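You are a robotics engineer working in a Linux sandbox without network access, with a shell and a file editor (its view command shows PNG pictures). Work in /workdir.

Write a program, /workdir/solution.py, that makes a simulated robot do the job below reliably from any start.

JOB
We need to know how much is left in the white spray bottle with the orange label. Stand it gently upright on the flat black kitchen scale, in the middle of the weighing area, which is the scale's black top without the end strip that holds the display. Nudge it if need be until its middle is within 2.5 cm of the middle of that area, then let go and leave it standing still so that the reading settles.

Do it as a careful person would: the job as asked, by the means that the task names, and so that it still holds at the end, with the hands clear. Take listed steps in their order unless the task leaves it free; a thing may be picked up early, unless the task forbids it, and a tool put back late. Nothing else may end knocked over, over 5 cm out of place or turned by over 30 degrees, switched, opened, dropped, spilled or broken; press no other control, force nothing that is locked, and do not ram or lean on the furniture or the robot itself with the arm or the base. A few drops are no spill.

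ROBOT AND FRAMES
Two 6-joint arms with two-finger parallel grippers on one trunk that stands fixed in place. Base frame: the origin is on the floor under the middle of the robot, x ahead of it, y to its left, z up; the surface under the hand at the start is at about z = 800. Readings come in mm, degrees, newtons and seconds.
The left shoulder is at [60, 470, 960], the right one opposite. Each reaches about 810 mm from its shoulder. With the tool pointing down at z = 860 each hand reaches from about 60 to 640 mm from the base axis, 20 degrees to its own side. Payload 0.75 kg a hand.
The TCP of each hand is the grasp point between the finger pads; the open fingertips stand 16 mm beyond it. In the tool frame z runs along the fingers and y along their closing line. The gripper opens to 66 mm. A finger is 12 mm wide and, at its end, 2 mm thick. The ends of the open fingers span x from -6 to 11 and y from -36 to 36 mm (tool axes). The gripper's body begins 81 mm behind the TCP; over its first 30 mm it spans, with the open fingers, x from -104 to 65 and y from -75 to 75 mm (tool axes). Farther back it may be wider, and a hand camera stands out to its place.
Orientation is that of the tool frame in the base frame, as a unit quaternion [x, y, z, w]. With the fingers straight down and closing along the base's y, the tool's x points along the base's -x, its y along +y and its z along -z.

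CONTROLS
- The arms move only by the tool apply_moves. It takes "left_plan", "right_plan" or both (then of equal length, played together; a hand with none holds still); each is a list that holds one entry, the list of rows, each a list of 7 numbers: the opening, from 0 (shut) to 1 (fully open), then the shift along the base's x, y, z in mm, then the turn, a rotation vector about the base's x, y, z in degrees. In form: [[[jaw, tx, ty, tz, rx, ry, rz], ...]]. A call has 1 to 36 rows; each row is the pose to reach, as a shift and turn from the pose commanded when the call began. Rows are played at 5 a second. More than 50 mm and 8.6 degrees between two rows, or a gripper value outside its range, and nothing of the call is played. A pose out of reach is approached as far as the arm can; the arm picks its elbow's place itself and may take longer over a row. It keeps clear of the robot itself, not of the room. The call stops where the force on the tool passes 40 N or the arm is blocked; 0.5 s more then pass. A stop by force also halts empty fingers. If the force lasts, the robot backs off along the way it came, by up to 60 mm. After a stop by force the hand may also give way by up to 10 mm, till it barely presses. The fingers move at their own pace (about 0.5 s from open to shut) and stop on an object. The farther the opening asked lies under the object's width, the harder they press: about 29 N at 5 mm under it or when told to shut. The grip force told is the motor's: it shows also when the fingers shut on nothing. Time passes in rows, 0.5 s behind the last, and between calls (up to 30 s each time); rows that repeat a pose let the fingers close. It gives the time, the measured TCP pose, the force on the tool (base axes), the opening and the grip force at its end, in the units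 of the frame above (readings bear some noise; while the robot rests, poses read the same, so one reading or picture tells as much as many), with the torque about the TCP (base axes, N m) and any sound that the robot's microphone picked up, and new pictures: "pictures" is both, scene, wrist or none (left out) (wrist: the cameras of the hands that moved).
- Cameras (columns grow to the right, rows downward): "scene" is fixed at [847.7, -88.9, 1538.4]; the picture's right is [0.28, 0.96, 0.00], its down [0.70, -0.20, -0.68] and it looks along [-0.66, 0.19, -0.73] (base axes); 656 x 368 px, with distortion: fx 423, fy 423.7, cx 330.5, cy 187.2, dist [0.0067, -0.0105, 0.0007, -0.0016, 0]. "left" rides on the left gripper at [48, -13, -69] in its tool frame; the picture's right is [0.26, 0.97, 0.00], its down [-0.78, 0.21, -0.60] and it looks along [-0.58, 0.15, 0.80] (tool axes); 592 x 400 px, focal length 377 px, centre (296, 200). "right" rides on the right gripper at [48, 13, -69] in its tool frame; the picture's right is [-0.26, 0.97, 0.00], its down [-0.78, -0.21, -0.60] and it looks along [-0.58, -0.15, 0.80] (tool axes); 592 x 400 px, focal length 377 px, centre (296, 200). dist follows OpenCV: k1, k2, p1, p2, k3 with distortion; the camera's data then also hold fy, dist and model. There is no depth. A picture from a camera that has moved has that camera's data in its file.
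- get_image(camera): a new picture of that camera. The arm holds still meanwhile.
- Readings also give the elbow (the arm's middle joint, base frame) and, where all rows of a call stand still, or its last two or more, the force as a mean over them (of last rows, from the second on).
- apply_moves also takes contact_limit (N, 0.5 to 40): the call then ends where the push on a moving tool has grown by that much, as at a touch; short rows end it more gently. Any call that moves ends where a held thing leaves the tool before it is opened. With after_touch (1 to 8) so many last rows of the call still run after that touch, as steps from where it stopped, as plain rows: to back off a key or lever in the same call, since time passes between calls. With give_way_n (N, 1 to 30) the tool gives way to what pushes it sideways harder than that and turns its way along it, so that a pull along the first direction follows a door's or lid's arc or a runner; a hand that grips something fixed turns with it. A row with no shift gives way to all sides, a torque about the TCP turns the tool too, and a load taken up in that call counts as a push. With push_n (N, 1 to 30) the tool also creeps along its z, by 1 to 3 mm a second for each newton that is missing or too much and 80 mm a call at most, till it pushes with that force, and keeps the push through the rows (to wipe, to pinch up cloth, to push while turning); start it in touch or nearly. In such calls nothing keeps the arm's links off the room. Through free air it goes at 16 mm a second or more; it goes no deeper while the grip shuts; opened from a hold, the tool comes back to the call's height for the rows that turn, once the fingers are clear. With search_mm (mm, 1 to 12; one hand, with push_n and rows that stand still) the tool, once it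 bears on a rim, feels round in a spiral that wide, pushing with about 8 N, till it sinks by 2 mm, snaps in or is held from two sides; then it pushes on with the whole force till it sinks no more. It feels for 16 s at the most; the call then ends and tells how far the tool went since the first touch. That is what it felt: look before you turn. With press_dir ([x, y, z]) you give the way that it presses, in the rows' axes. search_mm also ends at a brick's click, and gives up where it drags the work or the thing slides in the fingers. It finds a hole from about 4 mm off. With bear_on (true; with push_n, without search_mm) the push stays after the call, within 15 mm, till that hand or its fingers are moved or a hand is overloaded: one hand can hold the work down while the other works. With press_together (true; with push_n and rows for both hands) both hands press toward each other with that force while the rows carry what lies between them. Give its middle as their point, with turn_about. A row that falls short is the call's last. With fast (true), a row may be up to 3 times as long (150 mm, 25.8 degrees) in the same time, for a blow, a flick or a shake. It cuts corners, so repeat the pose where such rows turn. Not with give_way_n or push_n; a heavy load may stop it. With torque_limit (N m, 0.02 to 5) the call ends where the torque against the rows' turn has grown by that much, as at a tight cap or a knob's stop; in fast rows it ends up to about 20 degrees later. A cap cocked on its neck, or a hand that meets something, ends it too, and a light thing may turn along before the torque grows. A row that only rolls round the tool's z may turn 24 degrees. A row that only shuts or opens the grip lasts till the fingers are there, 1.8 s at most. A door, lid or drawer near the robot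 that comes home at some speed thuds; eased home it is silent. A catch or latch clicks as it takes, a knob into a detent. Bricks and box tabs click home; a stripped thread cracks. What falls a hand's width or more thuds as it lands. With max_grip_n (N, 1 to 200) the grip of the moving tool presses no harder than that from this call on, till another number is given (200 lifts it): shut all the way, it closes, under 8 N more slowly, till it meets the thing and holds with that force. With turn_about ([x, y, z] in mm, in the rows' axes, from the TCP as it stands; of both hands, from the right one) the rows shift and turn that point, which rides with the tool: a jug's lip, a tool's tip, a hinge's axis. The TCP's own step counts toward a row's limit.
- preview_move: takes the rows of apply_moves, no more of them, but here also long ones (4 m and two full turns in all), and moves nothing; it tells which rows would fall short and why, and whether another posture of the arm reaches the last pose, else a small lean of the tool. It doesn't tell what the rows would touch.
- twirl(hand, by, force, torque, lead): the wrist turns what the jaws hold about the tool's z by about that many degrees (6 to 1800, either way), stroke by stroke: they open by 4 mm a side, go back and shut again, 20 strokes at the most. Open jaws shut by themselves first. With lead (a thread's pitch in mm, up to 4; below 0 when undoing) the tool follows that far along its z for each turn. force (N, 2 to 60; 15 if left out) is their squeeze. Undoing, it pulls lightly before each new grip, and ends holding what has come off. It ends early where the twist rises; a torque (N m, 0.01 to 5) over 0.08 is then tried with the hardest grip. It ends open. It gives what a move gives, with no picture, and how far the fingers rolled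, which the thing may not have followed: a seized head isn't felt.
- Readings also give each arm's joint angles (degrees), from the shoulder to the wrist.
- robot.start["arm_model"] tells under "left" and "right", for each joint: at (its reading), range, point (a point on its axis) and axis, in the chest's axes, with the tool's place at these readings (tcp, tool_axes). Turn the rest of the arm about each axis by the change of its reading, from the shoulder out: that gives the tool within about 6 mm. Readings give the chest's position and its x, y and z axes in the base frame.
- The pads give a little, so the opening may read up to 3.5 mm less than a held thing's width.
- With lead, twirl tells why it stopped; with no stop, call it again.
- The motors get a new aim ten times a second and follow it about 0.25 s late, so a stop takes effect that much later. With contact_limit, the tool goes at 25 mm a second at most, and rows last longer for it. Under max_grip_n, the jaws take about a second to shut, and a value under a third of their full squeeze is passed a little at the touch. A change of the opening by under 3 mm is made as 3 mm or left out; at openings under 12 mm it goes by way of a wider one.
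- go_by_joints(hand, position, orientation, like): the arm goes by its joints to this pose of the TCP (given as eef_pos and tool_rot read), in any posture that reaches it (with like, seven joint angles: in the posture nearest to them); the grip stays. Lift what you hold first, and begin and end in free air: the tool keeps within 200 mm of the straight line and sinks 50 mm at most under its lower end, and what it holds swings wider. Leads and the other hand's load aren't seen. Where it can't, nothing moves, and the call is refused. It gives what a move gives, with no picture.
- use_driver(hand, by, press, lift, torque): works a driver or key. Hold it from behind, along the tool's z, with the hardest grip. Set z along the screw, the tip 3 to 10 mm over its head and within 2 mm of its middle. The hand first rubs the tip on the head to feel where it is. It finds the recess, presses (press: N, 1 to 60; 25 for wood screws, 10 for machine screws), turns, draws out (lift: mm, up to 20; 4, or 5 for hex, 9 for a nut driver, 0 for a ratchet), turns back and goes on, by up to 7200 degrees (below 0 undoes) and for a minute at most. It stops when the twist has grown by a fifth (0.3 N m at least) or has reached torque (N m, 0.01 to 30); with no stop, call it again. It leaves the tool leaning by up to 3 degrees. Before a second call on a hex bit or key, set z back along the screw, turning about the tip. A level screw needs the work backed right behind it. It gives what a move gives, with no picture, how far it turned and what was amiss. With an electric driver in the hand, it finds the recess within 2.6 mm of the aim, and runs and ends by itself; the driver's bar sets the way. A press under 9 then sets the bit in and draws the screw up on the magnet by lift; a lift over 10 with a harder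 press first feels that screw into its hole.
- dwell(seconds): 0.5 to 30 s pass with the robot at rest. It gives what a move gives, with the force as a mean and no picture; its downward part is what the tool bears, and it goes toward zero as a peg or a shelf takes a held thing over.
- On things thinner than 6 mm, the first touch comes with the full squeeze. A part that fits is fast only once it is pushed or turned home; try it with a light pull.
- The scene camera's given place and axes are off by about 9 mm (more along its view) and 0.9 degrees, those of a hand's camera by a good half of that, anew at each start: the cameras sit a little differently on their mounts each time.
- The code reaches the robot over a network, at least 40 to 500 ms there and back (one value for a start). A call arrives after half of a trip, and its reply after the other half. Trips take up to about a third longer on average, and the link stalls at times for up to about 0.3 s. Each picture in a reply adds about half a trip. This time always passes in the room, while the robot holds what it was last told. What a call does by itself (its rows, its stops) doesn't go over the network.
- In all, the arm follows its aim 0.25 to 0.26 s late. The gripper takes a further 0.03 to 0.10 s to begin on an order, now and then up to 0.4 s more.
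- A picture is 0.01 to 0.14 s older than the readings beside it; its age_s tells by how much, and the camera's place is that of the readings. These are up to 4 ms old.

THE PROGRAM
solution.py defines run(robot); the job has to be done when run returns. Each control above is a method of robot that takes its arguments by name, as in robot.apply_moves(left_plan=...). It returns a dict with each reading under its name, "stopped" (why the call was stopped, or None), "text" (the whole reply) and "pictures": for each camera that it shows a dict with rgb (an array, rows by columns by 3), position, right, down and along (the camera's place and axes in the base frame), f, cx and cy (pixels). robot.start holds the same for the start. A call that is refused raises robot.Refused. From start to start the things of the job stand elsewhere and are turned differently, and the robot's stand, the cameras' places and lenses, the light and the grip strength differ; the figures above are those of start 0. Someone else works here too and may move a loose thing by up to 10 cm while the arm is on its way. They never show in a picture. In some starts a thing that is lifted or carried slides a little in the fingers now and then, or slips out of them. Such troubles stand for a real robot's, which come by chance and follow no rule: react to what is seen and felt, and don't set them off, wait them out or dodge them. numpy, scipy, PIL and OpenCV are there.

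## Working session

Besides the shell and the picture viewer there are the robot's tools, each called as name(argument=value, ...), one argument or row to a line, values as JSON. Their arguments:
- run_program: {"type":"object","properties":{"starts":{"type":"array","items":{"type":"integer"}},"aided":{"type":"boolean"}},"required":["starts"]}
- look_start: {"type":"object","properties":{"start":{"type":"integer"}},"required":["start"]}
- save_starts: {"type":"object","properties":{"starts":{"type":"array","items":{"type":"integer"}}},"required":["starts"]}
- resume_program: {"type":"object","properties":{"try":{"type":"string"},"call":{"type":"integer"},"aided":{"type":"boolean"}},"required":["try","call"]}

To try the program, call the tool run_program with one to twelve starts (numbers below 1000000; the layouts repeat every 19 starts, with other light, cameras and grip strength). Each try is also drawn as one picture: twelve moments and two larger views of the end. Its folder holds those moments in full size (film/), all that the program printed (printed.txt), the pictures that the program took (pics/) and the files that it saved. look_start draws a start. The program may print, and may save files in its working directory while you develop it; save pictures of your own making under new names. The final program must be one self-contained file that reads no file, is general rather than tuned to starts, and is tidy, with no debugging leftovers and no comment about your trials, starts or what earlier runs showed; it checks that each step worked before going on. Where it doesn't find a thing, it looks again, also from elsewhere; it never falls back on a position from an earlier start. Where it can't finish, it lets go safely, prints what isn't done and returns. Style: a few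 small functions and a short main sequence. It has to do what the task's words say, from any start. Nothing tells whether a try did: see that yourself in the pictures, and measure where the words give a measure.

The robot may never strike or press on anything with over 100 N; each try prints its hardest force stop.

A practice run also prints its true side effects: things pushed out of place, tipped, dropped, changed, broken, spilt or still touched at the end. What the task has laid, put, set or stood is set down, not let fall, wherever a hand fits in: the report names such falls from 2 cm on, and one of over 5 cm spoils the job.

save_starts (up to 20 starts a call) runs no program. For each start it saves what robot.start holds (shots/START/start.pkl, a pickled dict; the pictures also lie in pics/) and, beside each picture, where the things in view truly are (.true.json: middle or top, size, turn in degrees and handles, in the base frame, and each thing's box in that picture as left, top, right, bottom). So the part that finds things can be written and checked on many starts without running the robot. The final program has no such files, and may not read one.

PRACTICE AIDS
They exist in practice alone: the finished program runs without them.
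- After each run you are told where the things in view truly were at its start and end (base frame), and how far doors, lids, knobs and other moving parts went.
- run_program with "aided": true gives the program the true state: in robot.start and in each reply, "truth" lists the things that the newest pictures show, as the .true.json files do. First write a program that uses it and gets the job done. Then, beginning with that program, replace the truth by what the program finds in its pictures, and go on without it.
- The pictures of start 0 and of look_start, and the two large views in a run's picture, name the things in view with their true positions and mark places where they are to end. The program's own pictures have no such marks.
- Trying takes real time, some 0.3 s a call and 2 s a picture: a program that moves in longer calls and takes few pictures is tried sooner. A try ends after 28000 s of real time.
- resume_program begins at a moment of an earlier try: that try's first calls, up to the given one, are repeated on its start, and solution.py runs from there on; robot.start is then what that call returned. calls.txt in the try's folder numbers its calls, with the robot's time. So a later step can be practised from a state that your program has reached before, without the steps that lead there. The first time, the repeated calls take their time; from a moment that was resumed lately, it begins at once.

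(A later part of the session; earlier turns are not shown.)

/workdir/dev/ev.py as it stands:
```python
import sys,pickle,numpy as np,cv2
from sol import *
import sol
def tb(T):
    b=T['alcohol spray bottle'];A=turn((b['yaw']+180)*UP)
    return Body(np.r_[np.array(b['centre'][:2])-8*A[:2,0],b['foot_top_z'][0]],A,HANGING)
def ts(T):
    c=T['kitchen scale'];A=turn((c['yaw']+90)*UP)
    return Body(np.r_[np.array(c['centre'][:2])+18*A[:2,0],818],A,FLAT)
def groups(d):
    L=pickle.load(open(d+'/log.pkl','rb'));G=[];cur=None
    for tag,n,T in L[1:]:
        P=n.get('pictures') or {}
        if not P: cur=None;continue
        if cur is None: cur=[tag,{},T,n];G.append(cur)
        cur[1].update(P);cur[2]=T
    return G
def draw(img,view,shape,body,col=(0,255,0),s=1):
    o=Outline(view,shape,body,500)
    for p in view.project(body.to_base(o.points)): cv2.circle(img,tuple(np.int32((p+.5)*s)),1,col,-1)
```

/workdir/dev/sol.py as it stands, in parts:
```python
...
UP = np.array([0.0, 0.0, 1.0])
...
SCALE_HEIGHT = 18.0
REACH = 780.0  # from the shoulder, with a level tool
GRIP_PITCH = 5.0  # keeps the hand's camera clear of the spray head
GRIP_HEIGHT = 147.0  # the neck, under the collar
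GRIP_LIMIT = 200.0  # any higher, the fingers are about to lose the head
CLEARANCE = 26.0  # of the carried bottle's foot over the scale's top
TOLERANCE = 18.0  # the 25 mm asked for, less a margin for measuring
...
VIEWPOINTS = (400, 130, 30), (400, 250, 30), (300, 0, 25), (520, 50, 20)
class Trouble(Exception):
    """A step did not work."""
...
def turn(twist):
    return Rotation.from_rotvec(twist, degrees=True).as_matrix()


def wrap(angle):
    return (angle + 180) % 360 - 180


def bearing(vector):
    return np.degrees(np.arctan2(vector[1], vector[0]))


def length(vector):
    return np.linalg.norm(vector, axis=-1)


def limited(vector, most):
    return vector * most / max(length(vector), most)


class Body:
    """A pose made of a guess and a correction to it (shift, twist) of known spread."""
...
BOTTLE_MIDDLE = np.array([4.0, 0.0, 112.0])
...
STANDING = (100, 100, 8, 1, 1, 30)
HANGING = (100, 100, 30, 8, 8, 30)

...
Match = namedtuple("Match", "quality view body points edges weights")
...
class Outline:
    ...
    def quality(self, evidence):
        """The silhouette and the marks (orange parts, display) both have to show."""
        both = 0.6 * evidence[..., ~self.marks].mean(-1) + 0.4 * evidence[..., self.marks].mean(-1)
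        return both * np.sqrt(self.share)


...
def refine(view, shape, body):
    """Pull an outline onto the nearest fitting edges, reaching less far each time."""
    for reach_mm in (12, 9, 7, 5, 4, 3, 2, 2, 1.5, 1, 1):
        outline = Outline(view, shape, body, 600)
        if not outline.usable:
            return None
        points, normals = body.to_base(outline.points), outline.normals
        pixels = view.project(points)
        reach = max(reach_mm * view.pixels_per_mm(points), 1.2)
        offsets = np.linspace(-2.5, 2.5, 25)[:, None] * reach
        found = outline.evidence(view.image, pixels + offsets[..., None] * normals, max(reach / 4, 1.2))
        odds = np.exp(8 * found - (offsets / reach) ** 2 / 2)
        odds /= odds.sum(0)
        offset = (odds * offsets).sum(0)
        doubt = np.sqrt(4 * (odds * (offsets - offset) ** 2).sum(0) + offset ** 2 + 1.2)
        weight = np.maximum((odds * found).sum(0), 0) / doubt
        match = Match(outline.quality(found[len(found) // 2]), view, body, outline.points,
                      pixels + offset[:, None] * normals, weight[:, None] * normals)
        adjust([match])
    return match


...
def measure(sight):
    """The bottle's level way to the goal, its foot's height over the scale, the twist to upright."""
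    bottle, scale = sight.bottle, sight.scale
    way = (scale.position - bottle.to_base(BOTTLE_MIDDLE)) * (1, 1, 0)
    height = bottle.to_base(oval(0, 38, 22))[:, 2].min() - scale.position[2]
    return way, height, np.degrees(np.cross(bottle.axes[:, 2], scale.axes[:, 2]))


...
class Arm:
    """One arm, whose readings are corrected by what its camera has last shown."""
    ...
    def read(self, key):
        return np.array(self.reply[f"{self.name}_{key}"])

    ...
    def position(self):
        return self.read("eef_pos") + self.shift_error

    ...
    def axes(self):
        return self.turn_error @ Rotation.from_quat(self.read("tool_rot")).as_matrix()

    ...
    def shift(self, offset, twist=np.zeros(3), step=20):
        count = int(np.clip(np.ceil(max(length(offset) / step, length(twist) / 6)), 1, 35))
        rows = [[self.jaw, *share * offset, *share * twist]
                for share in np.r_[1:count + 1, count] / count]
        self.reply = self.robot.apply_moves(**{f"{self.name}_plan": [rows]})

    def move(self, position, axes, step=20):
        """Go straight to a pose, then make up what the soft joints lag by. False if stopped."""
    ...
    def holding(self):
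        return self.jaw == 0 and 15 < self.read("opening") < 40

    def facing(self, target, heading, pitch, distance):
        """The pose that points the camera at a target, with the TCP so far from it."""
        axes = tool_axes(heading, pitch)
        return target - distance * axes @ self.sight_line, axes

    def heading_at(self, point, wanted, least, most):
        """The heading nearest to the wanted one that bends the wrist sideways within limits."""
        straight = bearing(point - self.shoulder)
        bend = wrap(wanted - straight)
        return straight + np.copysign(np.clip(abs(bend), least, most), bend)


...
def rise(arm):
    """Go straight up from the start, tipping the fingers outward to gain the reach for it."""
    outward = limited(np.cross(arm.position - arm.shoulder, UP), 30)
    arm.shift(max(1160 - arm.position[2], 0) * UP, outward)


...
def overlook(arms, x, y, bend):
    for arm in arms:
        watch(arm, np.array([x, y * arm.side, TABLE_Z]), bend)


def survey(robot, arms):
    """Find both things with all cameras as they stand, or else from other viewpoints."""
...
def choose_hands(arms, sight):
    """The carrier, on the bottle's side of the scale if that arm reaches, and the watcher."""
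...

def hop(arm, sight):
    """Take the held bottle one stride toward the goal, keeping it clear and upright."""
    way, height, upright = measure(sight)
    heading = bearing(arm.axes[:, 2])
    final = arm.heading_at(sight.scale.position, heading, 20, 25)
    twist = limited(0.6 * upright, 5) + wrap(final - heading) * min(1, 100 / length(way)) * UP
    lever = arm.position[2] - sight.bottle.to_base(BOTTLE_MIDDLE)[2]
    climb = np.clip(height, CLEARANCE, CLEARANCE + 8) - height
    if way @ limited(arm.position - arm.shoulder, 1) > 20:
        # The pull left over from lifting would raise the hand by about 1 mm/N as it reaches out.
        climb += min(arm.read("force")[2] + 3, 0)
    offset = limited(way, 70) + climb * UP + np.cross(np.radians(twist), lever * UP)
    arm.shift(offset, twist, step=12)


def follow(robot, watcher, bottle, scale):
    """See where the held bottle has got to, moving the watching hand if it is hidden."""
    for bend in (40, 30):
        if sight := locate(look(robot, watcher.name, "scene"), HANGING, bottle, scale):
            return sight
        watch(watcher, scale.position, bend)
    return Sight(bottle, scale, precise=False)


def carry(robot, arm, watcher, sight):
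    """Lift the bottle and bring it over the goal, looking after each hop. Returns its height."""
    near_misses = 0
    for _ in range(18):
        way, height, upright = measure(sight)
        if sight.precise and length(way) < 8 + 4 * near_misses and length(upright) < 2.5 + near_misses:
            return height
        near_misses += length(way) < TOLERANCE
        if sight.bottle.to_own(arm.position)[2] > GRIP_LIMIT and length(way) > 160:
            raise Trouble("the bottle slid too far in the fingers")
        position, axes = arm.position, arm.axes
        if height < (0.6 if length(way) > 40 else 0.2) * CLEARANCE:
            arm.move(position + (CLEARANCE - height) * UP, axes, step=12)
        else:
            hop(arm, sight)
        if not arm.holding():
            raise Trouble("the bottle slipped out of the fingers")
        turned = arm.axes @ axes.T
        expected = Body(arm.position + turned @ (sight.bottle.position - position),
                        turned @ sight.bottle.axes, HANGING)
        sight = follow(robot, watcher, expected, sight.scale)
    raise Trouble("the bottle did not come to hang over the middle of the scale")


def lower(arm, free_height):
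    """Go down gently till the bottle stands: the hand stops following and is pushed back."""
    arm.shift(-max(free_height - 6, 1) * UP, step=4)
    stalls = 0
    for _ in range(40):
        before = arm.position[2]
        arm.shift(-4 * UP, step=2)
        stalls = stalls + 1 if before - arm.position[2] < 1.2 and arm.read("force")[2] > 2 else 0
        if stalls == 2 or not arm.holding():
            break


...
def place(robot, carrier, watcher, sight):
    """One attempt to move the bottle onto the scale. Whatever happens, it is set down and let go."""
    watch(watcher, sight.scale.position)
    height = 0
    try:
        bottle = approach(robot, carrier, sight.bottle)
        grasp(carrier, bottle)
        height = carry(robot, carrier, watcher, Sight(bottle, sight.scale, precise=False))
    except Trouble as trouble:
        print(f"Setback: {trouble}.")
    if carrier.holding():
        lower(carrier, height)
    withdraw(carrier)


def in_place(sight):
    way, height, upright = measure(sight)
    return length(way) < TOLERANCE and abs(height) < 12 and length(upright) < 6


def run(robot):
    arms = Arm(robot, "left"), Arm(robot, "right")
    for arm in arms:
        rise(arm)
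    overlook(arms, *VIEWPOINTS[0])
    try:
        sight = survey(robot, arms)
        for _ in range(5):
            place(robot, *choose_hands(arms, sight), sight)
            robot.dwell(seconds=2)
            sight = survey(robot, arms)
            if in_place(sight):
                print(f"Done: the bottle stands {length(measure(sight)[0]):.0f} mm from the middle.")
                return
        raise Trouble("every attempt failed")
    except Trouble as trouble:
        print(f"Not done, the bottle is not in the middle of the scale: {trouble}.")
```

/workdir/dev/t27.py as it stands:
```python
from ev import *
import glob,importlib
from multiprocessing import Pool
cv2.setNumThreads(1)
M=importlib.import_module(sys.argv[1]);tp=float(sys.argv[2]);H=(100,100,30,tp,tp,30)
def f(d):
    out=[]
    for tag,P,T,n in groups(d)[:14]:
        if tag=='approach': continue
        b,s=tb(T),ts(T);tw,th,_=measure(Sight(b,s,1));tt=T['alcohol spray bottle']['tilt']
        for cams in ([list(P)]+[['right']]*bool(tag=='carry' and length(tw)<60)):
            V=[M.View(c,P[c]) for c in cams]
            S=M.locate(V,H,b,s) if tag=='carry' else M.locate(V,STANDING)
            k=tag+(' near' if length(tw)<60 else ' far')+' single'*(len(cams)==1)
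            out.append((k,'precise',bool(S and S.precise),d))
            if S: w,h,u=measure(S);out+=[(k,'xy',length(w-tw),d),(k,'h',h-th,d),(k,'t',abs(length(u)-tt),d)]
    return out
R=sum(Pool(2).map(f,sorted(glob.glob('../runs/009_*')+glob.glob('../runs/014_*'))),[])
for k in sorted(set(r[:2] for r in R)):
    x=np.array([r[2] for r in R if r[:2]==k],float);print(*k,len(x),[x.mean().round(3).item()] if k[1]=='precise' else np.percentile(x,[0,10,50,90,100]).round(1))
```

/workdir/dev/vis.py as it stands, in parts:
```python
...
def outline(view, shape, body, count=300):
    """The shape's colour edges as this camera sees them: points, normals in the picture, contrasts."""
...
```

```bash
cd /workdir/dev && for b in 0.25 0.5; do python - $b <<'E'
import sys
s=open('sol.py').read()
a="        match = Match(outline.quality("
s=s.replace(a,f"        offset -= {sys.argv[1]} * np.sign(outline.contrast[:, 1])\n"+a)
open('sol_b.py','w').write(s)
E
OMP_NUM_THREADS=1 python -B t27.py sol_b 1.5 > b$b.txt; done; paste c.txt <(sed 's/.*\[/[/' b0.25.txt) <(sed 's/.*\[/[/' b0.5.txt) | grep -v precise
```

```text
carry far h 90 [ 1.4  4.1  7.5 11.5 17.8]	[-2.8 -0.   4.4  8.3 11.3]	[-40.4  -6.5   1.4   5.7   9.2]
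carry far t 90 [0.  0.1 0.6 1.6 4.5]	[0.  0.1 0.6 1.7 4.9]	[0.  0.1 0.7 1.6 5. ]
carry far xy 90 [ 0.6  1.7  3.7  7.2 17.6]	[ 0.6  1.6  3.9  9.2 23.2]	[ 0.8  2.4  5.  15.2 32.4]
carry near h 48 [ 0.1  1.5  3.3  8.9 14.1]	[-3.4 -1.8  1.4  9.3 13.6]	[-7.6 -6.4 -1.9  9.  13.4]
carry near t 48 [0.  0.3 0.7 1.7 2.7]	[0.1 0.2 0.7 1.6 2.8]	[0.  0.2 0.7 1.4 2.9]
carry near xy 48 [0.2 1.2 2.6 5.1 6.7]	[0.2 1.4 2.6 4.4 6.1]	[1.5 2.8 4.6 7.7 9.9]
carry near single h 48 [0.1 1.4 3.  6.3 7.8]	[-4.2 -2.9 -1.   2.1  3.2]	[-8.9 -7.1 -4.9 -2.2 -0.9]
carry near single t 48 [0.  0.2 0.7 1.9 2.5]	[0.1 0.3 0.5 1.4 2.1]	[0.  0.1 0.6 1.  1.8]
carry near single xy 48 [ 0.6  1.1  3.3  6.5 10.4]	[0.2 0.9 2.9 5.2 8.1]	[ 0.5  3.9  7.1  9.5 12.4]
survey far h 24 [ 0.3  2.5  4.6  8.7 13. ]	[-1.4  0.1  2.2  5.7  9.6]	[-6.4 -3.1 -0.3  2.1  4.7]
survey far t 24 [0.  0.3 0.9 1.7 2.6]	[0.1 0.2 0.8 1.7 2.8]	[0.2 0.2 0.8 1.6 3.2]
survey far xy 24 [ 1.8  2.1  5.  10.2 12.1]	[ 0.5  3.1  5.   8.3 10.9]	[ 0.4  2.   5.7 10.3 15. ]
survey near h 23 [-2.2 -0.3  1.1  2.5  3.7]	[-4.4 -1.7  0.6  2.1  3.4]	[-6.9 -3.6 -0.   2.4  5.4]
survey near t 23 [0.1 0.2 0.8 1.2 1.6]	[0.2 0.3 0.8 1.2 1.3]	[0.3 0.3 0.8 1.2 1.5]
survey near xy 23 [0.6 0.8 1.8 2.8 3.2]	[0.5 0.9 1.9 3.4 4.3]	[0.7 0.9 2.3 4.7 8.1]
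```

```bash
cd /workdir && python - <<'E'
s=open('dev/sol.py').read()
def rep(a,b):
    global s
    assert s.count(a)==1,a
    s=s.replace(a,b)
def block(a,b,new):
    global s
    i=s.index(a);j=s.index(b,i) if b else len(s)
    s=s[:i]+new+s[j:]
rep("CLEARANCE = 26.0","CLEARANCE = 28.0")
rep("GRIP_LIMIT = 200.0  # any higher, the fingers are about to lose the head\n","SLIDE_LIMIT = 45.0  # any farther, and the fingers are about to lose the head\n")
rep("REACH = 780.0  # from the shoulder, with a level tool\n","REACH = 780.0  # from the shoulder, with a level tool\nHAND_LENGTH = 200.0  # from the wrist to the TCP\n")
rep("HANGING = (100, 100, 30, 8, 8, 30)","HANGING = (100, 100, 30, 1.5, 1.5, 30)")
rep("15 < self.read(\"opening\")","13 < self.read(\"opening\")")
block("def hop(","def follow(",'''def hop(arm, sight):
    """Take the held bottle one stride toward the goal, keeping it clear and upright."""
    way, height, upright = measure(sight)
    if height < (0.6 if length(way) > 40 else 0.2) * CLEARANCE:
        arm.move(arm.position + (CLEARANCE - height) * UP, arm.axes, step=12)
        return
    stride = limited(way, 60)
    heading = bearing(arm.axes[:, 2])
    final = arm.heading_at(sight.scale.position, heading, 20, 25)
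    twist = limited(0.7 * upright, 5) + wrap(final - heading) * 100 / max(length(way), 100) * UP
    sway = np.cross(np.radians(twist), (BOTTLE_MIDDLE[2] - GRIP_HEIGHT) * UP)
    climb = np.clip(height, CLEARANCE, CLEARANCE + 5) - height - arm.rebound(stride)
    arm.shift(stride - sway + climb * UP, twist, step=12)


''')
rep('''    def facing(self''','''    def rebound(self, stride):
        """How far the pull left in the joints from lifting raises the hand as it reaches out."""
        wrist = self.position - HAND_LENGTH * self.axes[:, 2]
        pull = -3 - self.read("force")[2]
        return max(min(stride @ limited(wrist - self.shoulder, 1), 1.4 * pull), 0)

    def facing(self''')
block("def carry(","def lower(",'''def carry(robot, arm, watcher, sight):
    """Lift the bottle and bring it over the goal, looking after each hop. Returns its height."""
    hang = arm.position[2] - measure(sight)[1]
    misses = 0
    for _ in range(20):
        before = arm.position
        hop(arm, sight)
        if not arm.holding():
            raise Trouble("the bottle slipped out of the fingers")
        expected = Body(sight.bottle.position + arm.position - before,
                        turn(bearing(sight.bottle.axes[:, 0]) * UP), HANGING)
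        sight = follow(robot, watcher, expected, sight.scale)
        way, height, upright = measure(sight)
        if sight.precise and length(way) < 8 + 4 * misses and length(upright) < 2.5 + misses:
            return height
        misses += length(way) < TOLERANCE
        if arm.position[2] - height - hang > SLIDE_LIMIT and length(way) > 180:
            raise Trouble("the bottle slid too far in the fingers")
    raise Trouble("the bottle did not come to hang over the middle of the scale")


''')
block("def in_place(",None,'''def in_place(sight):
    way, height, upright = measure(sight)
    return length(way) < TOLERANCE and abs(height) < 12 and length(upright) < 6


def run(robot):
    arms = Arm(robot, "left"), Arm(robot, "right")
    try:
        for arm in arms:
            rise(arm)
        overlook(arms, *VIEWPOINTS[0])
        sight = survey(robot, arms)
        for _ in range(5):
            place(robot, *choose_hands(arms, sight), sight)
            robot.dwell(seconds=2)
            sight = survey(robot, arms)
            if in_place(sight):
                print(f"Done: the bottle stands {length(measure(sight)[0]):.0f} mm off the middle.")
                return
        raise Trouble("every attempt failed")
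    except (Trouble, robot.Refused) as trouble:
        print(f"Not done, the bottle is not seen in the middle of the scale: {trouble}.")
''')
rep('"""One attempt to move the bottle onto the scale. Whatever happens, it is set down and let go."""','"""Try to move the bottle onto the scale. After a setback too, it is set down and let go."""')
open('dev/sol.py','w').write(s)
E
cat dev/sol.py dev/wrap.py > solution.py; awk 'length>100' dev/sol.py; wc -l dev/sol.py
```

```text
        found = outline.evidence(view.image, pixels + offsets[..., None] * normals, max(reach / 4, 1.2))
    """The bottle's level way to the goal, its foot's height over the scale, the twist to upright."""
        self.shoulder = np.add(robot.start["chest position"], robot.start["arm_model"][name]["point"][1])
614 dev/sol.py
```

run_program(
  starts=[43,47,48,50,22],
  aided=true,
)

```text
start 43: the program ran to its end; ended at 90 s after 53 calls; force stops 0; side effects: none; picture: runs/015_start43/film.png
truly, at the start (base frame, mm): alcohol spray bottle middle [407.0, 235.0, 912.0], turned -90.0 degrees; kitchen scale pan top [388.0, -134.0, 818.0], turned -90.0 degrees; alcohol spray bottle trigger middle [407.0, 266.0, 980.0], turned to -0.0 degrees (shut 0.0, open 20.0); kitchen scale middle [370.0, -134.0, 809.0], turned -90.0 degrees; kitchen scale tare button middle [284.0, -189.0, 819.0], slid to -0.0 (shut 0.0, open 2.0); dial middle [340.0, -354.0, 848.0], turned to 0.0 degrees (shut 0.0, open 355.0); egg middle [549.0, 323.0, 834.0], turned -167.0 degrees; kitchen timer middle [340.0, -354.0, 817.0], turned -90.0 degrees; small brown mushroom middle [575.0, 440.0, 821.0], turned -50.0 degrees; large foam sheet middle [699.0, 13.0, 807.0], turned -90.0 degrees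; small brown mushroom middle [605.0, 476.0, 820.0], turned 42.0 degrees; brown mushroom middle [725.0, 19.0, 833.0], turned -90.0 degrees
truly, at the end (base frame, mm): alcohol spray bottle middle [388.0, -126.0, 930.0], turned -88.0 degrees; alcohol spray bottle trigger middle [387.0, -96.0, 998.0], turned to -0.0 degrees (shut 0.0, open 20.0); dial middle [340.0, -354.0, 848.0], turned to 0.0 degrees (shut 0.0, open 355.0); kitchen timer middle [340.0, -354.0, 817.0], turned -90.0 degrees; kitchen scale middle [370.0, -134.0, 809.0], turned -90.0 degrees; kitchen scale tare button middle [284.0, -189.0, 819.0], slid to -0.0 (shut 0.0, open 2.0)
truly, parts that move: alcohol spray bottle trigger turns from 0 (shut) to 20 (open) degrees: -0 at the start, -0 to -0 on the way, -0 at the end; kitchen scale tare button slides from 0 (shut) to 2 (open) mm: -0 at the start, -0 to -0 on the way, -0 at the end; dial turns from 0 (shut) to 355 (open) degrees: 0 at the start, 0 to 0 on the way, 0 at the end
Done: the bottle stands 4 mm off the middle.

start 47: the program ran to its end; ended at 62 s after 46 calls; force stops 0; side effects: none; picture: runs/015_start47/film.png
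truly, at the start (base frame, mm): alcohol spray bottle middle [411.0, 121.0, 912.0], turned -90.0 degrees; kitchen scale pan top [353.0, -100.0, 818.0], turned -90.0 degrees; lime middle [405.0, 747.0, 824.0]; kiwi middle [332.0, 824.0, 823.0]; egg cup middle [440.0, 670.0, 831.0], turned -90.0 degrees; kitchen scale middle [335.0, -100.0, 809.0], turned -90.0 degrees; alcohol spray bottle trigger middle [411.0, 152.0, 980.0], turned to -0.0 degrees (shut 0.0, open 20.0); plum middle [419.0, 829.0, 824.0]; dial middle [305.0, -320.0, 848.0], turned to 0.0 degrees (shut 0.0, open 355.0); cereal bowl middle [570.0, 775.0, 834.0], turned -90.0 degrees; kitchen timer middle [305.0, -320.0, 817.0], turned -90.0 degrees; mushroom punnet middle [565.0, 535.0, 825.0], turned -90.0 degrees
truly, at the end (base frame, mm): alcohol spray bottle middle [355.0, -98.0, 930.0], turned -89.0 degrees; kitchen scale pan top [353.0, -100.0, 818.0], turned -90.0 degrees; alcohol spray bottle trigger middle [355.0, -68.0, 998.0], turned to -0.0 degrees (shut 0.0, open 20.0); dial middle [305.0, -320.0, 848.0], turned to 0.0 degrees (shut 0.0, open 355.0); kitchen scale middle [335.0, -100.0, 809.0], turned -90.0 degrees; kitchen timer middle [305.0, -320.0, 817.0], turned -90.0 degrees; kitchen scale tare button middle [249.0, -155.0, 819.0], slid to -0.0 (shut 0.0, open 2.0)
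truly, parts that move: alcohol spray bottle trigger turns from 0 (shut) to 20 (open) degrees: -0 at the start, -0 to -0 on the way, -0 at the end; dial turns from 0 (shut) to 355 (open) degrees: 0 at the start, 0 to 0 on the way, 0 at the end; kitchen scale tare button slides from 0 (shut) to 2 (open) mm: -0 at the start, -0 to -0 on the way, -0 at the end
Done: the bottle stands 4 mm off the middle.

start 48: the program ran to its end; ended at 75 s after 54 calls; force stops 0; side effects: none; picture: runs/015_start48/film.png
truly, at the start (base frame, mm): alcohol spray bottle middle [473.0, 285.0, 912.0], turned -90.0 degrees; kitchen scale pan top [438.0, -47.0, 818.0], turned -90.0 degrees; alcohol spray bottle trigger middle [473.0, 316.0, 980.0], turned to -0.0 degrees (shut 0.0, open 20.0); kitchen scale tare button middle [334.0, -102.0, 819.0], slid to -0.0 (shut 0.0, open 2.0); kitchen scale middle [420.0, -47.0, 809.0], turned -90.0 degrees; dial middle [390.0, -267.0, 848.0], turned to 0.0 degrees (shut 0.0, open 355.0); kitchen timer middle [390.0, -267.0, 817.0], turned -90.0 degrees; egg middle [599.0, 410.0, 834.0], turned -167.0 degrees
truly, at the end (base frame, mm): alcohol spray bottle middle [437.0, -49.0, 930.0], turned -79.0 degrees; alcohol spray bottle trigger middle [432.0, -19.0, 998.0], turned to -0.0 degrees (shut 0.0, open 20.0); dial middle [390.0, -267.0, 848.0], turned to 0.0 degrees (shut 0.0, open 355.0); kitchen timer middle [390.0, -267.0, 817.0], turned -90.0 degrees; kitchen scale middle [420.0, -47.0, 809.0], turned -90.0 degrees; kitchen scale tare button middle [334.0, -102.0, 819.0], slid to -0.0 (shut 0.0, open 2.0)
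truly, parts that move: alcohol spray bottle trigger turns from 0 (shut) to 20 (open) degrees: -0 at the start, -0 to -0 on the way, -0 at the end; kitchen scale tare button slides from 0 (shut) to 2 (open) mm: -0 at the start, -0 to -0 on the way, -0 at the end; dial turns from 0 (shut) to 355 (open) degrees: 0 at the start, 0 to 0 on the way, 0 at the end
Done: the bottle stands 5 mm off the middle.

start 50: the program ran to its end; ended at 89 s after 52 calls; force stops 0; side effects: none; picture: runs/015_start50/film.png
truly, at the start (base frame, mm): alcohol spray bottle middle [482.0, 152.0, 912.0], turned -90.0 degrees; kitchen scale pan top [443.0, -100.0, 818.0], turned -90.0 degrees; lime middle [405.0, 747.0, 824.0]; kiwi middle [332.0, 824.0, 823.0]; kitchen scale tare button middle [339.0, -155.0, 819.0], slid to -0.0 (shut 0.0, open 2.0); egg cup middle [440.0, 670.0, 831.0], turned -90.0 degrees; plum middle [419.0, 829.0, 824.0]; kitchen scale middle [425.0, -100.0, 809.0], turned -90.0 degrees; dial middle [395.0, -320.0, 848.0], turned to 0.0 degrees (shut 0.0, open 355.0); alcohol spray bottle trigger middle [482.0, 183.0, 980.0], turned to -0.0 degrees (shut 0.0, open 20.0); cereal bowl middle [570.0, 775.0, 834.0], turned -90.0 degrees; kitchen timer middle [395.0, -320.0, 817.0], turned -90.0 degrees; small brown mushroom middle [633.0, 598.0, 820.0], turned 109.0 degrees
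truly, at the end (base frame, mm): alcohol spray bottle middle [442.0, -101.0, 930.0], turned -83.0 degrees; kitchen scale pan top [443.0, -100.0, 818.0], turned -90.0 degrees; alcohol spray bottle trigger middle [438.0, -71.0, 998.0], turned to -0.0 degrees (shut 0.0, open 20.0); dial middle [395.0, -320.0, 848.0], turned to 0.0 degrees (shut 0.0, open 355.0); kitchen timer middle [395.0, -320.0, 817.0], turned -90.0 degrees; kitchen scale middle [425.0, -100.0, 809.0], turned -90.0 degrees; kitchen scale tare button middle [339.0, -155.0, 819.0], slid to -0.0 (shut 0.0, open 2.0)
truly, parts that move: kitchen scale tare button slides from 0 (shut) to 2 (open) mm: -0 at the start, -0 to -0 on the way, -0 at the end; dial turns from 0 (shut) to 355 (open) degrees: 0 at the start, 0 to 0 on the way, 0 at the end; alcohol spray bottle trigger turns from 0 (shut) to 20 (open) degrees: -0 at the start, -0 to -0 on the way, -0 at the end
Done: the bottle stands 5 mm off the middle.

start 22: the program ran to its end; ended at 88 s after 51 calls; force stops 0; side effects: none; picture: runs/015_start22/film.png
truly, at the start (base frame, mm): alcohol spray bottle middle [364.0, 275.0, 912.0], turned -90.0 degrees; kitchen scale pan top [334.0, -50.0, 818.0], turned -90.0 degrees; alcohol spray bottle trigger middle [364.0, 306.0, 980.0], turned to -0.0 degrees (shut 0.0, open 20.0); kitchen scale middle [316.0, -50.0, 809.0], turned -90.0 degrees; kitchen scale tare button middle [230.0, -105.0, 819.0], slid to -0.0 (shut 0.0, open 2.0); egg middle [495.0, 407.0, 834.0], turned -167.0 degrees; dial middle [286.0, -270.0, 848.0], turned to 0.0 degrees (shut 0.0, open 355.0); kitchen timer middle [286.0, -270.0, 817.0], turned -90.0 degrees; small brown mushroom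 middle [521.0, 524.0, 821.0], turned -50.0 degrees; small brown mushroom middle [551.0, 560.0, 820.0], turned 42.0 degrees; mushroom punnet middle [546.0, 585.0, 825.0], turned -90.0 degrees; white mushroom middle [588.0, 555.0, 818.0], turned -132.0 degrees; small brown mushroom middle [524.0, 648.0, 820.0], turned 109.0 degrees; large foam sheet middle [645.0, 97.0, 807.0], turned -90.0 degrees; brown mushroom middle [671.0, 103.0, 833.0], turned -90.0 degrees; egg cup middle [440.0, 720.0, 831.0], turned -90.0 degrees
truly, at the end (base frame, mm): alcohol spray bottle middle [331.0, -46.0, 930.0], turned -84.0 degrees; alcohol spray bottle trigger middle [328.0, -16.0, 998.0], turned to -0.0 degrees (shut 0.0, open 20.0); dial middle [286.0, -270.0, 848.0], turned to 0.0 degrees (shut 0.0, open 355.0); kitchen scale middle [316.0, -50.0, 809.0], turned -90.0 degrees; kitchen timer middle [286.0, -270.0, 817.0], turned -90.0 degrees; kitchen scale tare button middle [230.0, -105.0, 819.0], slid to -0.0 (shut 0.0, open 2.0)
truly, parts that move: alcohol spray bottle trigger turns from 0 (shut) to 20 (open) degrees: -0 at the start, -0 to -0 on the way, -0 at the end; kitchen scale tare button slides from 0 (shut) to 2 (open) mm: -0 at the start, -0 to -0 on the way, -0 at the end; dial turns from 0 (shut) to 355 (open) degrees: 0 at the start, 0 to 0 on the way, 0 at the end
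Done: the bottle stands 2 mm off the middle.
```

```bash
cd /workdir && python dev/rep.py 015
```

```text
22 Fmax 27 open [27] grip [131] 131 foot [38 54 54 38 37 34 33 34] rel (818, 1, 7.0) END [-3.  4.] t0
43 Fmax 22 open [26] grip [132] 135 foot [36 56 47 38 37 35 36 38] rel (817, 2, 6.7) END [0. 8.] t0
47 Fmax 20 open [28] grip [157] 157 foot [9 34 46 44 41 39] rel (817, 1, 4.1) END [2. 2.] t0
48 Fmax 23 open [24] grip [155] 155 foot [19 43 46 45 47 43 41 45] rel (817, 1, 5.2) END [-1. -2.] t0
50 Fmax 25 open [25] grip [145] 146 foot [14 38 45 49 53 45 45 44] rel (817, 1, 3.0) END [-1. -1.] t0
```

```bash
cd /workdir && cat -n dev/sol.py | sed -n 1,320p
```

```text
     1	"""Stand the spray bottle in the middle of the kitchen scale's weighing area.
     2	
     3	One hand carries the bottle by its neck, low over the table, while the other
     4	hand's camera and the scene camera watch. Bottle and scale are found by fitting
     5	their outlines to the pictures together with the cameras' own errors, so that
     6	the bottle is steered by where it is seen against the scale. Units: mm, degrees.
     7	"""
     8	from collections import namedtuple
     9	
    10	import cv2
    11	import numpy as np
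    12	from scipy.spatial.transform import Rotation
    13	
    14	UP = np.array([0.0, 0.0, 1.0])
    15	TABLE_Z = 800.0
    16	SCALE_HEIGHT = 18.0
    17	REACH = 780.0  # from the shoulder, with a level tool
    18	HAND_LENGTH = 200.0  # from the wrist to the TCP
    19	GRIP_PITCH = 5.0  # keeps the hand's camera clear of the spray head
    20	GRIP_HEIGHT = 147.0  # the neck, under the collar
    21	SLIDE_LIMIT = 45.0  # any farther, and the fingers are about to lose the head
    22	CLEARANCE = 28.0  # of the carried bottle's foot over the scale's top
    23	TOLERANCE = 18.0  # the 25 mm asked for, less a margin for measuring
    24	FAINT, FAIR, CLEAR = 0.3, 0.38, 0.5  # qualities of an outline's fit
    25	
    26	# Where the hands look to see the table: x, y toward their own side, bend of the wrist.
    27	VIEWPOINTS = (400, 130, 30), (400, 250, 30), (300, 0, 25), (520, 50, 20)
    28	
    29	
    30	class Trouble(Exception):
    31	    """A step did not work."""
    32	
    33	
    34	# ---------------------------------------------------------------- geometry
    35	
    36	def turn(twist):
    37	    return Rotation.from_rotvec(twist, degrees=True).as_matrix()
    38	
    39	
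    40	def wrap(angle):
    41	    return (angle + 180) % 360 - 180
    42	
    43	
    44	def bearing(vector):
    45	    return np.degrees(np.arctan2(vector[1], vector[0]))
    46	
    47	
    48	def length(vector):
    49	    return np.linalg.norm(vector, axis=-1)
    50	
    51	
    52	def limited(vector, most):
    53	    return vector * most / max(length(vector), most)
    54	
    55	
    56	class Body:
    57	    """A pose made of a guess and a correction to it (shift, twist) of known spread."""
    58	
    59	    def __init__(self, position, axes, spread):
    60	        self.guess = position, axes
    61	        self.spread = np.array(spread, float)
    62	        self.correct(np.zeros(6))
    63	
    64	    def correct(self, correction):
    65	        self.correction = correction
    66	        self.position = self.guess[0] + correction[:3]
    67	        self.axes = turn(correction[3:]) @ self.guess[1]
    68	
    69	    def to_base(self, points):
    70	        return points @ self.axes.T + self.position
    71	
    72	    def to_own(self, points):
    73	        return (points - self.position) @ self.axes
    74	
    75	
    76	# ---------------------------------------------------------------- shapes
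    77	
    78	def oval(z, a, b, squareness=2.0, angles=range(0, 360, 15)):
    79	    """Points on a level oval with the half axes a and b."""
    80	    c, s = np.cos(np.radians(angles)), np.sin(np.radians(angles))
    81	    r = (abs(c) ** squareness + abs(s) ** squareness) ** (-1 / squareness)
    82	    return np.column_stack([a * r * c, b * r * s, np.full(len(r), z)])
    83	
    84	
    85	def loft(*ovals):
    86	    return np.vstack([oval(*sizes) for sizes in ovals])
    87	
    88	
    89	def slab(width, *profile):
    90	    """A side profile of (x, z) corners with a width along y."""
    91	    return np.array([(x, y, z) for x, z in profile for y in (-width / 2, width / 2)])
    92	
    93	
    94	def plate(x, half_x, half_y, radius, thickness):
    95	    """A level plate with round corners whose top is centred on (x, 0, 0)."""
    96	    arcs = oval(0, radius, radius, angles=range(5, 360, 10))
    97	    top = arcs + np.sign(arcs) * (half_x - radius, half_y - radius, 0) + (x, 0, 0)
    98	    return np.vstack([top, top - thickness * UP])
    99	
   100	
   101	OUTSIDE, WHITE, BLACK, ORANGE, DISPLAY = range(5)
   102	
   103	# Weights for the step in (warmth, brightness) from the second colour into the first.
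   104	CONTRAST = np.zeros((5, 5, 2), np.float32)
   105	CONTRAST[WHITE, OUTSIDE] = -14, 3
   106	CONTRAST[BLACK, OUTSIDE] = -16, -2
   107	CONTRAST[ORANGE, [OUTSIDE, WHITE]] = 10, 0
   108	CONTRAST[DISPLAY, BLACK] = 0, 4
   109	CONTRAST = CONTRAST - CONTRAST.transpose(1, 0, 2)
   110	
   111	# parts: convex pieces as (colour, corners); z: the origin's height when on the table;
   112	# step, turn_step: how finely the thing has to be searched for.
   113	Shape = namedtuple("Shape", "name parts z step turn_step")
   114	
   115	# The origin is the middle of the foot; x points toward the nozzle.
   116	BOTTLE = Shape("bottle", [
   117	    (WHITE, loft((0, 37, 25, 2.8), (3, 43, 26, 2.8), (76, 43, 26, 2.8),
   118	                 (88, 38, 25, 2.5), (133, 17, 15))),  # body
   119	    (WHITE, loft((133, 14, 14), (161, 14, 14))),  # neck
   120	    (ORANGE, loft((161, 16.5, 16.5), (180, 16.5, 16.5))),  # collar
   121	    (ORANGE, loft((180, 10.5, 10.5), (191, 10.5, 10.5))),  # stem
   122	    (WHITE, slab(24, (-22, 191), (10, 191), (44, 203), (44, 225), (-22, 221))),  # head
   123	    (WHITE, slab(24, (-22, 191), (-22, 221), (-32, 217), (-41, 184), (-37, 180))),
   124	    (ORANGE, slab(16, (44, 205), (58, 205), (58, 221), (44, 221))),  # nozzle
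   125	    (ORANGE, slab(13, (31, 198), (40, 200), (47, 173), (40, 175))),  # trigger
   126	    (ORANGE, slab(13, (47, 173), (40, 175), (40, 154), (45, 154))),
   127	    *[(ORANGE, loft((10, 43, 26, 2.8, (a, a + 24)), (70, 43, 26, 2.8, (a, a + 24))))
   128	      for a in range(30, 150, 24)],  # label
   129	], TABLE_Z, 7, 30)
   130	BOTTLE_MIDDLE = np.array([4.0, 0.0, 112.0])
   131	
   132	# The origin is the middle of the weighing area; x points away from the display.
   133	SCALE = Shape("scale", [
   134	    (BLACK, plate(-18, 110, 85, 17, 5)),
   135	    (DISPLAY, plate(-104, 12.5, 31, 1, 0)),
   136	], TABLE_Z + SCALE_HEIGHT, 11, 15)
   137	
   138	# How far a pose may lie from its guess: shift along and twist about x, y, z.
   139	FLAT = (100, 100, 2, 0.3, 0.3, 30)
   140	STANDING = (100, 100, 8, 1, 1, 30)
   141	HANGING = (100, 100, 30, 1.5, 1.5, 30)
   142	
   143	
   144	# ---------------------------------------------------------------- vision
   145	
   146	Match = namedtuple("Match", "quality view body points edges weights")
   147	
   148	
   149	class View(Body):
   150	    """A picture, as warmth and brightness, with the pose of the camera that took it."""
   151	
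   152	    def __init__(self, camera, picture):
   153	        axes = np.column_stack([picture[key] for key in ("right", "down", "along")])
   154	        self.on_hand = camera != "scene"
   155	        shift, twist = (6, 3) if self.on_hand else (8, 0.7)
   156	        super().__init__(np.array(picture["position"]), axes, [shift] * 3 + [twist] * 3)
   157	        self.focal = np.array([picture["f"], picture.get("fy", picture["f"])])
   158	        self.centre = np.array([picture["cx"], picture["cy"]])
   159	        self.k1, self.k2 = picture.get("dist", (0, 0))[:2]
   160	        red, _, blue = cv2.split(cv2.GaussianBlur(np.float32(picture["rgb"]), (0, 0), 0.6))
   161	        self.image = cv2.merge([(red - blue) / (red + blue + 20), np.log(blue + 20)])
   162	
   163	    def project(self, points):
   164	        own = self.to_own(points)
   165	        flat = own[..., :2] / np.maximum(own[..., 2:], 10)
   166	        r2 = np.minimum(flat[..., :1] ** 2 + flat[..., 1:] ** 2, 1.5)
   167	        return flat * (1 + self.k1 * r2 + self.k2 * r2 ** 2) * self.focal + self.centre
   168	
   169	    def pixels_per_mm(self, points):
   170	        return self.focal[0] / max(self.to_own(points)[:, 2].mean(), 100)
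   171	
   172	    def shows(self, pixels):
   173	        rows, columns = self.image.shape[:2]
   174	        u, v = pixels[..., 0], pixels[..., 1]
   175	        return (u > 0) & (v > 0) & (u < columns - 1) & (v < rows - 1)
   176	
   177	
   178	def sample(image, pixels, mode=cv2.INTER_LINEAR):
   179	    return cv2.remap(image, np.float32(pixels), None, mode, borderMode=cv2.BORDER_REPLICATE)
   180	
   181	
   182	def paint(view, shape, body):
   183	    """Paint the parts' numbers from back to front; also give the two ends of each side drawn."""
   184	    order = sorted(enumerate(shape.parts, 1), key=lambda part: (
   185	        part[1][0] == DISPLAY, -length(body.to_base(part[1][1].mean(0)) - view.position)))
   186	    canvas, sides = np.zeros(view.image.shape[:2], np.uint8), []
   187	    for number, (_, corners) in order:
   188	        pixels = np.float32(view.project(body.to_base(corners)))
   189	        hull = cv2.convexHull(pixels, returnPoints=False)[:, 0]
   190	        cv2.fillConvexPoly(canvas, np.int32(pixels[hull] * 8), number, shift=3)
   191	        ends = np.column_stack([corners[hull], pixels[hull], np.full(len(hull), number)])
   192	        sides.append([ends, np.roll(ends, -1, 0)])
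   193	    return canvas, *np.concatenate(sides, 1)
   194	
   195	
   196	class Outline:
   197	    """Points along the colour edges that a camera would see of a shape in a given pose."""
   198	
   199	    def __init__(self, view, shape, body, count):
   200	        canvas, starts, ends = paint(view, shape, body)
   201	        sides = ends - starts
   202	        run = np.r_[0, np.cumsum(length(sides[:, 3:5]) + 1e-6)]
   203	        at = np.interp(np.arange(count) * run[-1] / count, run, np.arange(len(run)))
   204	        k = at.astype(int)
   205	        spots = starts[k] + sides[k] * (at - k)[:, None]
   206	        normals = sides[k][:, [4, 3]] * (1, -1) / np.diff(run)[k, None]
   207	        pixels = view.project(body.to_base(spots[:, :3]))
   208	        inner, outer = sample(canvas, [pixels - normals, pixels + 2 * normals], cv2.INTER_NEAREST)
   209	        colours = np.array([OUTSIDE] + [colour for colour, _ in shape.parts])
   210	        contrast = CONTRAST[colours[inner], colours[outer]]
   211	        keep = (inner == spots[:, 5]) & contrast.any(1) & view.shows(pixels)
   212	        self.points, self.normals, self.contrast = spots[keep, :3], normals[keep], contrast[keep]
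   213	        self.marks = np.maximum(colours[inner], colours[outer])[keep] >= ORANGE
   214	        self.view, self.share = view, view.shows(pixels).mean()
   215	        self.usable = self.share > 0.3 and 3 < self.marks.sum() < keep.sum() - 3
   216	
   217	    def evidence(self, image, pixels, gap):
   218	        """From -1 to 1: how clearly the expected edges lie at these pixels."""
   219	        across = gap * self.normals
   220	        step = (sample(image, pixels - across) - sample(image, pixels + across)) * self.contrast
   221	        step = step[..., 0] + step[..., 1]
   222	        return step / (1 + abs(step)) * self.view.shows(pixels)
   223	
   224	    def quality(self, evidence):
   225	        """The silhouette and the marks (orange parts, display) both have to show."""
   226	        both = 0.6 * evidence[..., ~self.marks].mean(-1) + 0.4 * evidence[..., self.marks].mean(-1)
   227	        return both * np.sqrt(self.share)
   228	
   229	
   230	def adjust(matches):
   231	    """One least-squares step that moves things and cameras so that outlines meet their edges."""
   232	    bodies = list(dict.fromkeys(body for m in matches for body in (m.view, m.body)))
   233	
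   234	    def misfit(x):
   235	        for body, correction in zip(bodies, x.reshape(-1, 6)):
   236	            body.correct(correction * body.spread)
   237	        misses = [(m.view.project(m.body.to_base(m.points)) - m.edges) * m.weights for m in matches]
   238	        return np.r_[x, np.vstack(misses).sum(1)]
   239	
   240	    x = np.concatenate([body.correction / body.spread for body in bodies])
   241	    now = misfit(x)
   242	    slope = np.column_stack([(misfit(x + step) - now) / 1e-3 for step in 1e-3 * np.eye(len(x))])
   243	    misfit(x - np.linalg.solve(slope.T @ slope, slope.T @ now))
   244	
   245	
   246	def refine(view, shape, body):
   247	    """Pull an outline onto the nearest fitting edges, reaching less far each time."""
   248	    for reach_mm in (12, 9, 7, 5, 4, 3, 2, 2, 1.5, 1, 1):
   249	        outline = Outline(view, shape, body, 600)
   250	        if not outline.usable:
   251	            return None
   252	        points, normals = body.to_base(outline.points), outline.normals
   253	        pixels = view.project(points)
   254	        reach = max(reach_mm * view.pixels_per_mm(points), 1.2)
   255	        offsets = np.linspace(-2.5, 2.5, 25)[:, None] * reach
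   256	        found = outline.evidence(view.image, pixels + offsets[..., None] * normals, max(reach / 4, 1.2))
   257	        odds = np.exp(8 * found - (offsets / reach) ** 2 / 2)
   258	        odds /= odds.sum(0)
   259	        offset = (odds * offsets).sum(0)
   260	        doubt = np.sqrt(4 * (odds * (offsets - offset) ** 2).sum(0) + offset ** 2 + 1.2)
   261	        weight = np.maximum((odds * found).sum(0), 0) / doubt
   262	        match = Match(outline.quality(found[len(found) // 2]), view, body, outline.points,
   263	                      pixels + offset[:, None] * normals, weight[:, None] * normals)
   264	        adjust([match])
   265	    return match
   266	
   267	
   268	def search(view, shape, guesses, least):
   269	    """Slide each guess about on the level and refine the best ones. None if nothing fits."""
   270	    steps = np.arange(-77, 78, shape.step)
   271	    grid = np.array([(x, y, 0) for x in steps for y in steps])
   272	    ranked, blurred = [], {}
   273	    for guess in guesses:
   274	        outline = Outline(view, shape, guess, 160)
   275	        if outline.usable:
   276	            points = guess.to_base(outline.points)
   277	            cell = max(round(shape.step * view.pixels_per_mm(points)), 2)
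   278	            if cell not in blurred:
   279	                blurred[cell] = cv2.GaussianBlur(view.image, (0, 0), 0.35 * cell)
   280	            pixels = view.project(points + grid[:, None])
   281	            score = outline.quality(outline.evidence(blurred[cell], pixels, 0.6 * cell))
   282	            best = Body(guess.position + grid[score.argmax()], guess.axes, guess.spread)
   283	            ranked.append((score.max(), best))
   284	    ranked.sort(key=lambda entry: -entry[0])
   285	    matches, correction = [], view.correction
   286	    for _, body in ranked[:10]:
   287	        matches.append(refine(view, shape, body))
   288	        view.correct(correction)
   289	    return best_of(matches, least)
   290	
   291	
   292	def best_of(matches, least):
   293	    good = [match for match in matches if match and match.quality > least]
   294	    return max(good, key=lambda match: match.quality, default=None)
   295	
   296	
   297	def find_anywhere(views, shape, spread):
   298	    guesses = [Body(np.array([x, y, shape.z]), turn(heading * UP), spread)
   299	               for x in (250, 400, 550) for y in range(-450, 451, 150)
   300	               for heading in range(0, 360, shape.turn_step)]
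   301	    return best_of([search(view, shape, guesses, CLEAR) for view in views], CLEAR)
   302	
   303	
   304	def find_near(views, shape, last, spread, least=FAIR):
   305	    """Matches near the last known pose that agree with each other; they share one body."""
   306	    guesses = [Body(last.position, turn(k * shape.turn_step / 2 * UP) @ last.axes, spread)
   307	               for k in (-1, 0, 1)]
   308	    matches = [match for view in views if (match := search(view, shape, guesses, least))]
   309	    best = best_of(matches, least)
   310	    return [match._replace(body=best.body) for match in matches
   311	            if length(match.body.position - best.body.position) < 120
   312	            and match.body.axes[:, 0] @ best.body.axes[:, 0] > 0.95]
   313	
   314	
   315	def find(views, shape, last, spread):
   316	    """Matches near the last known pose, if there is one; failing a clear one, anywhere."""
   317	    matches = find_near(views, shape, last, spread) if last else []
   318	    if not best_of(matches, CLEAR) and (match := find_anywhere(views, shape, spread)):
   319	        matches = find_near(views, shape, match.body, spread)
   320	    return matches
```

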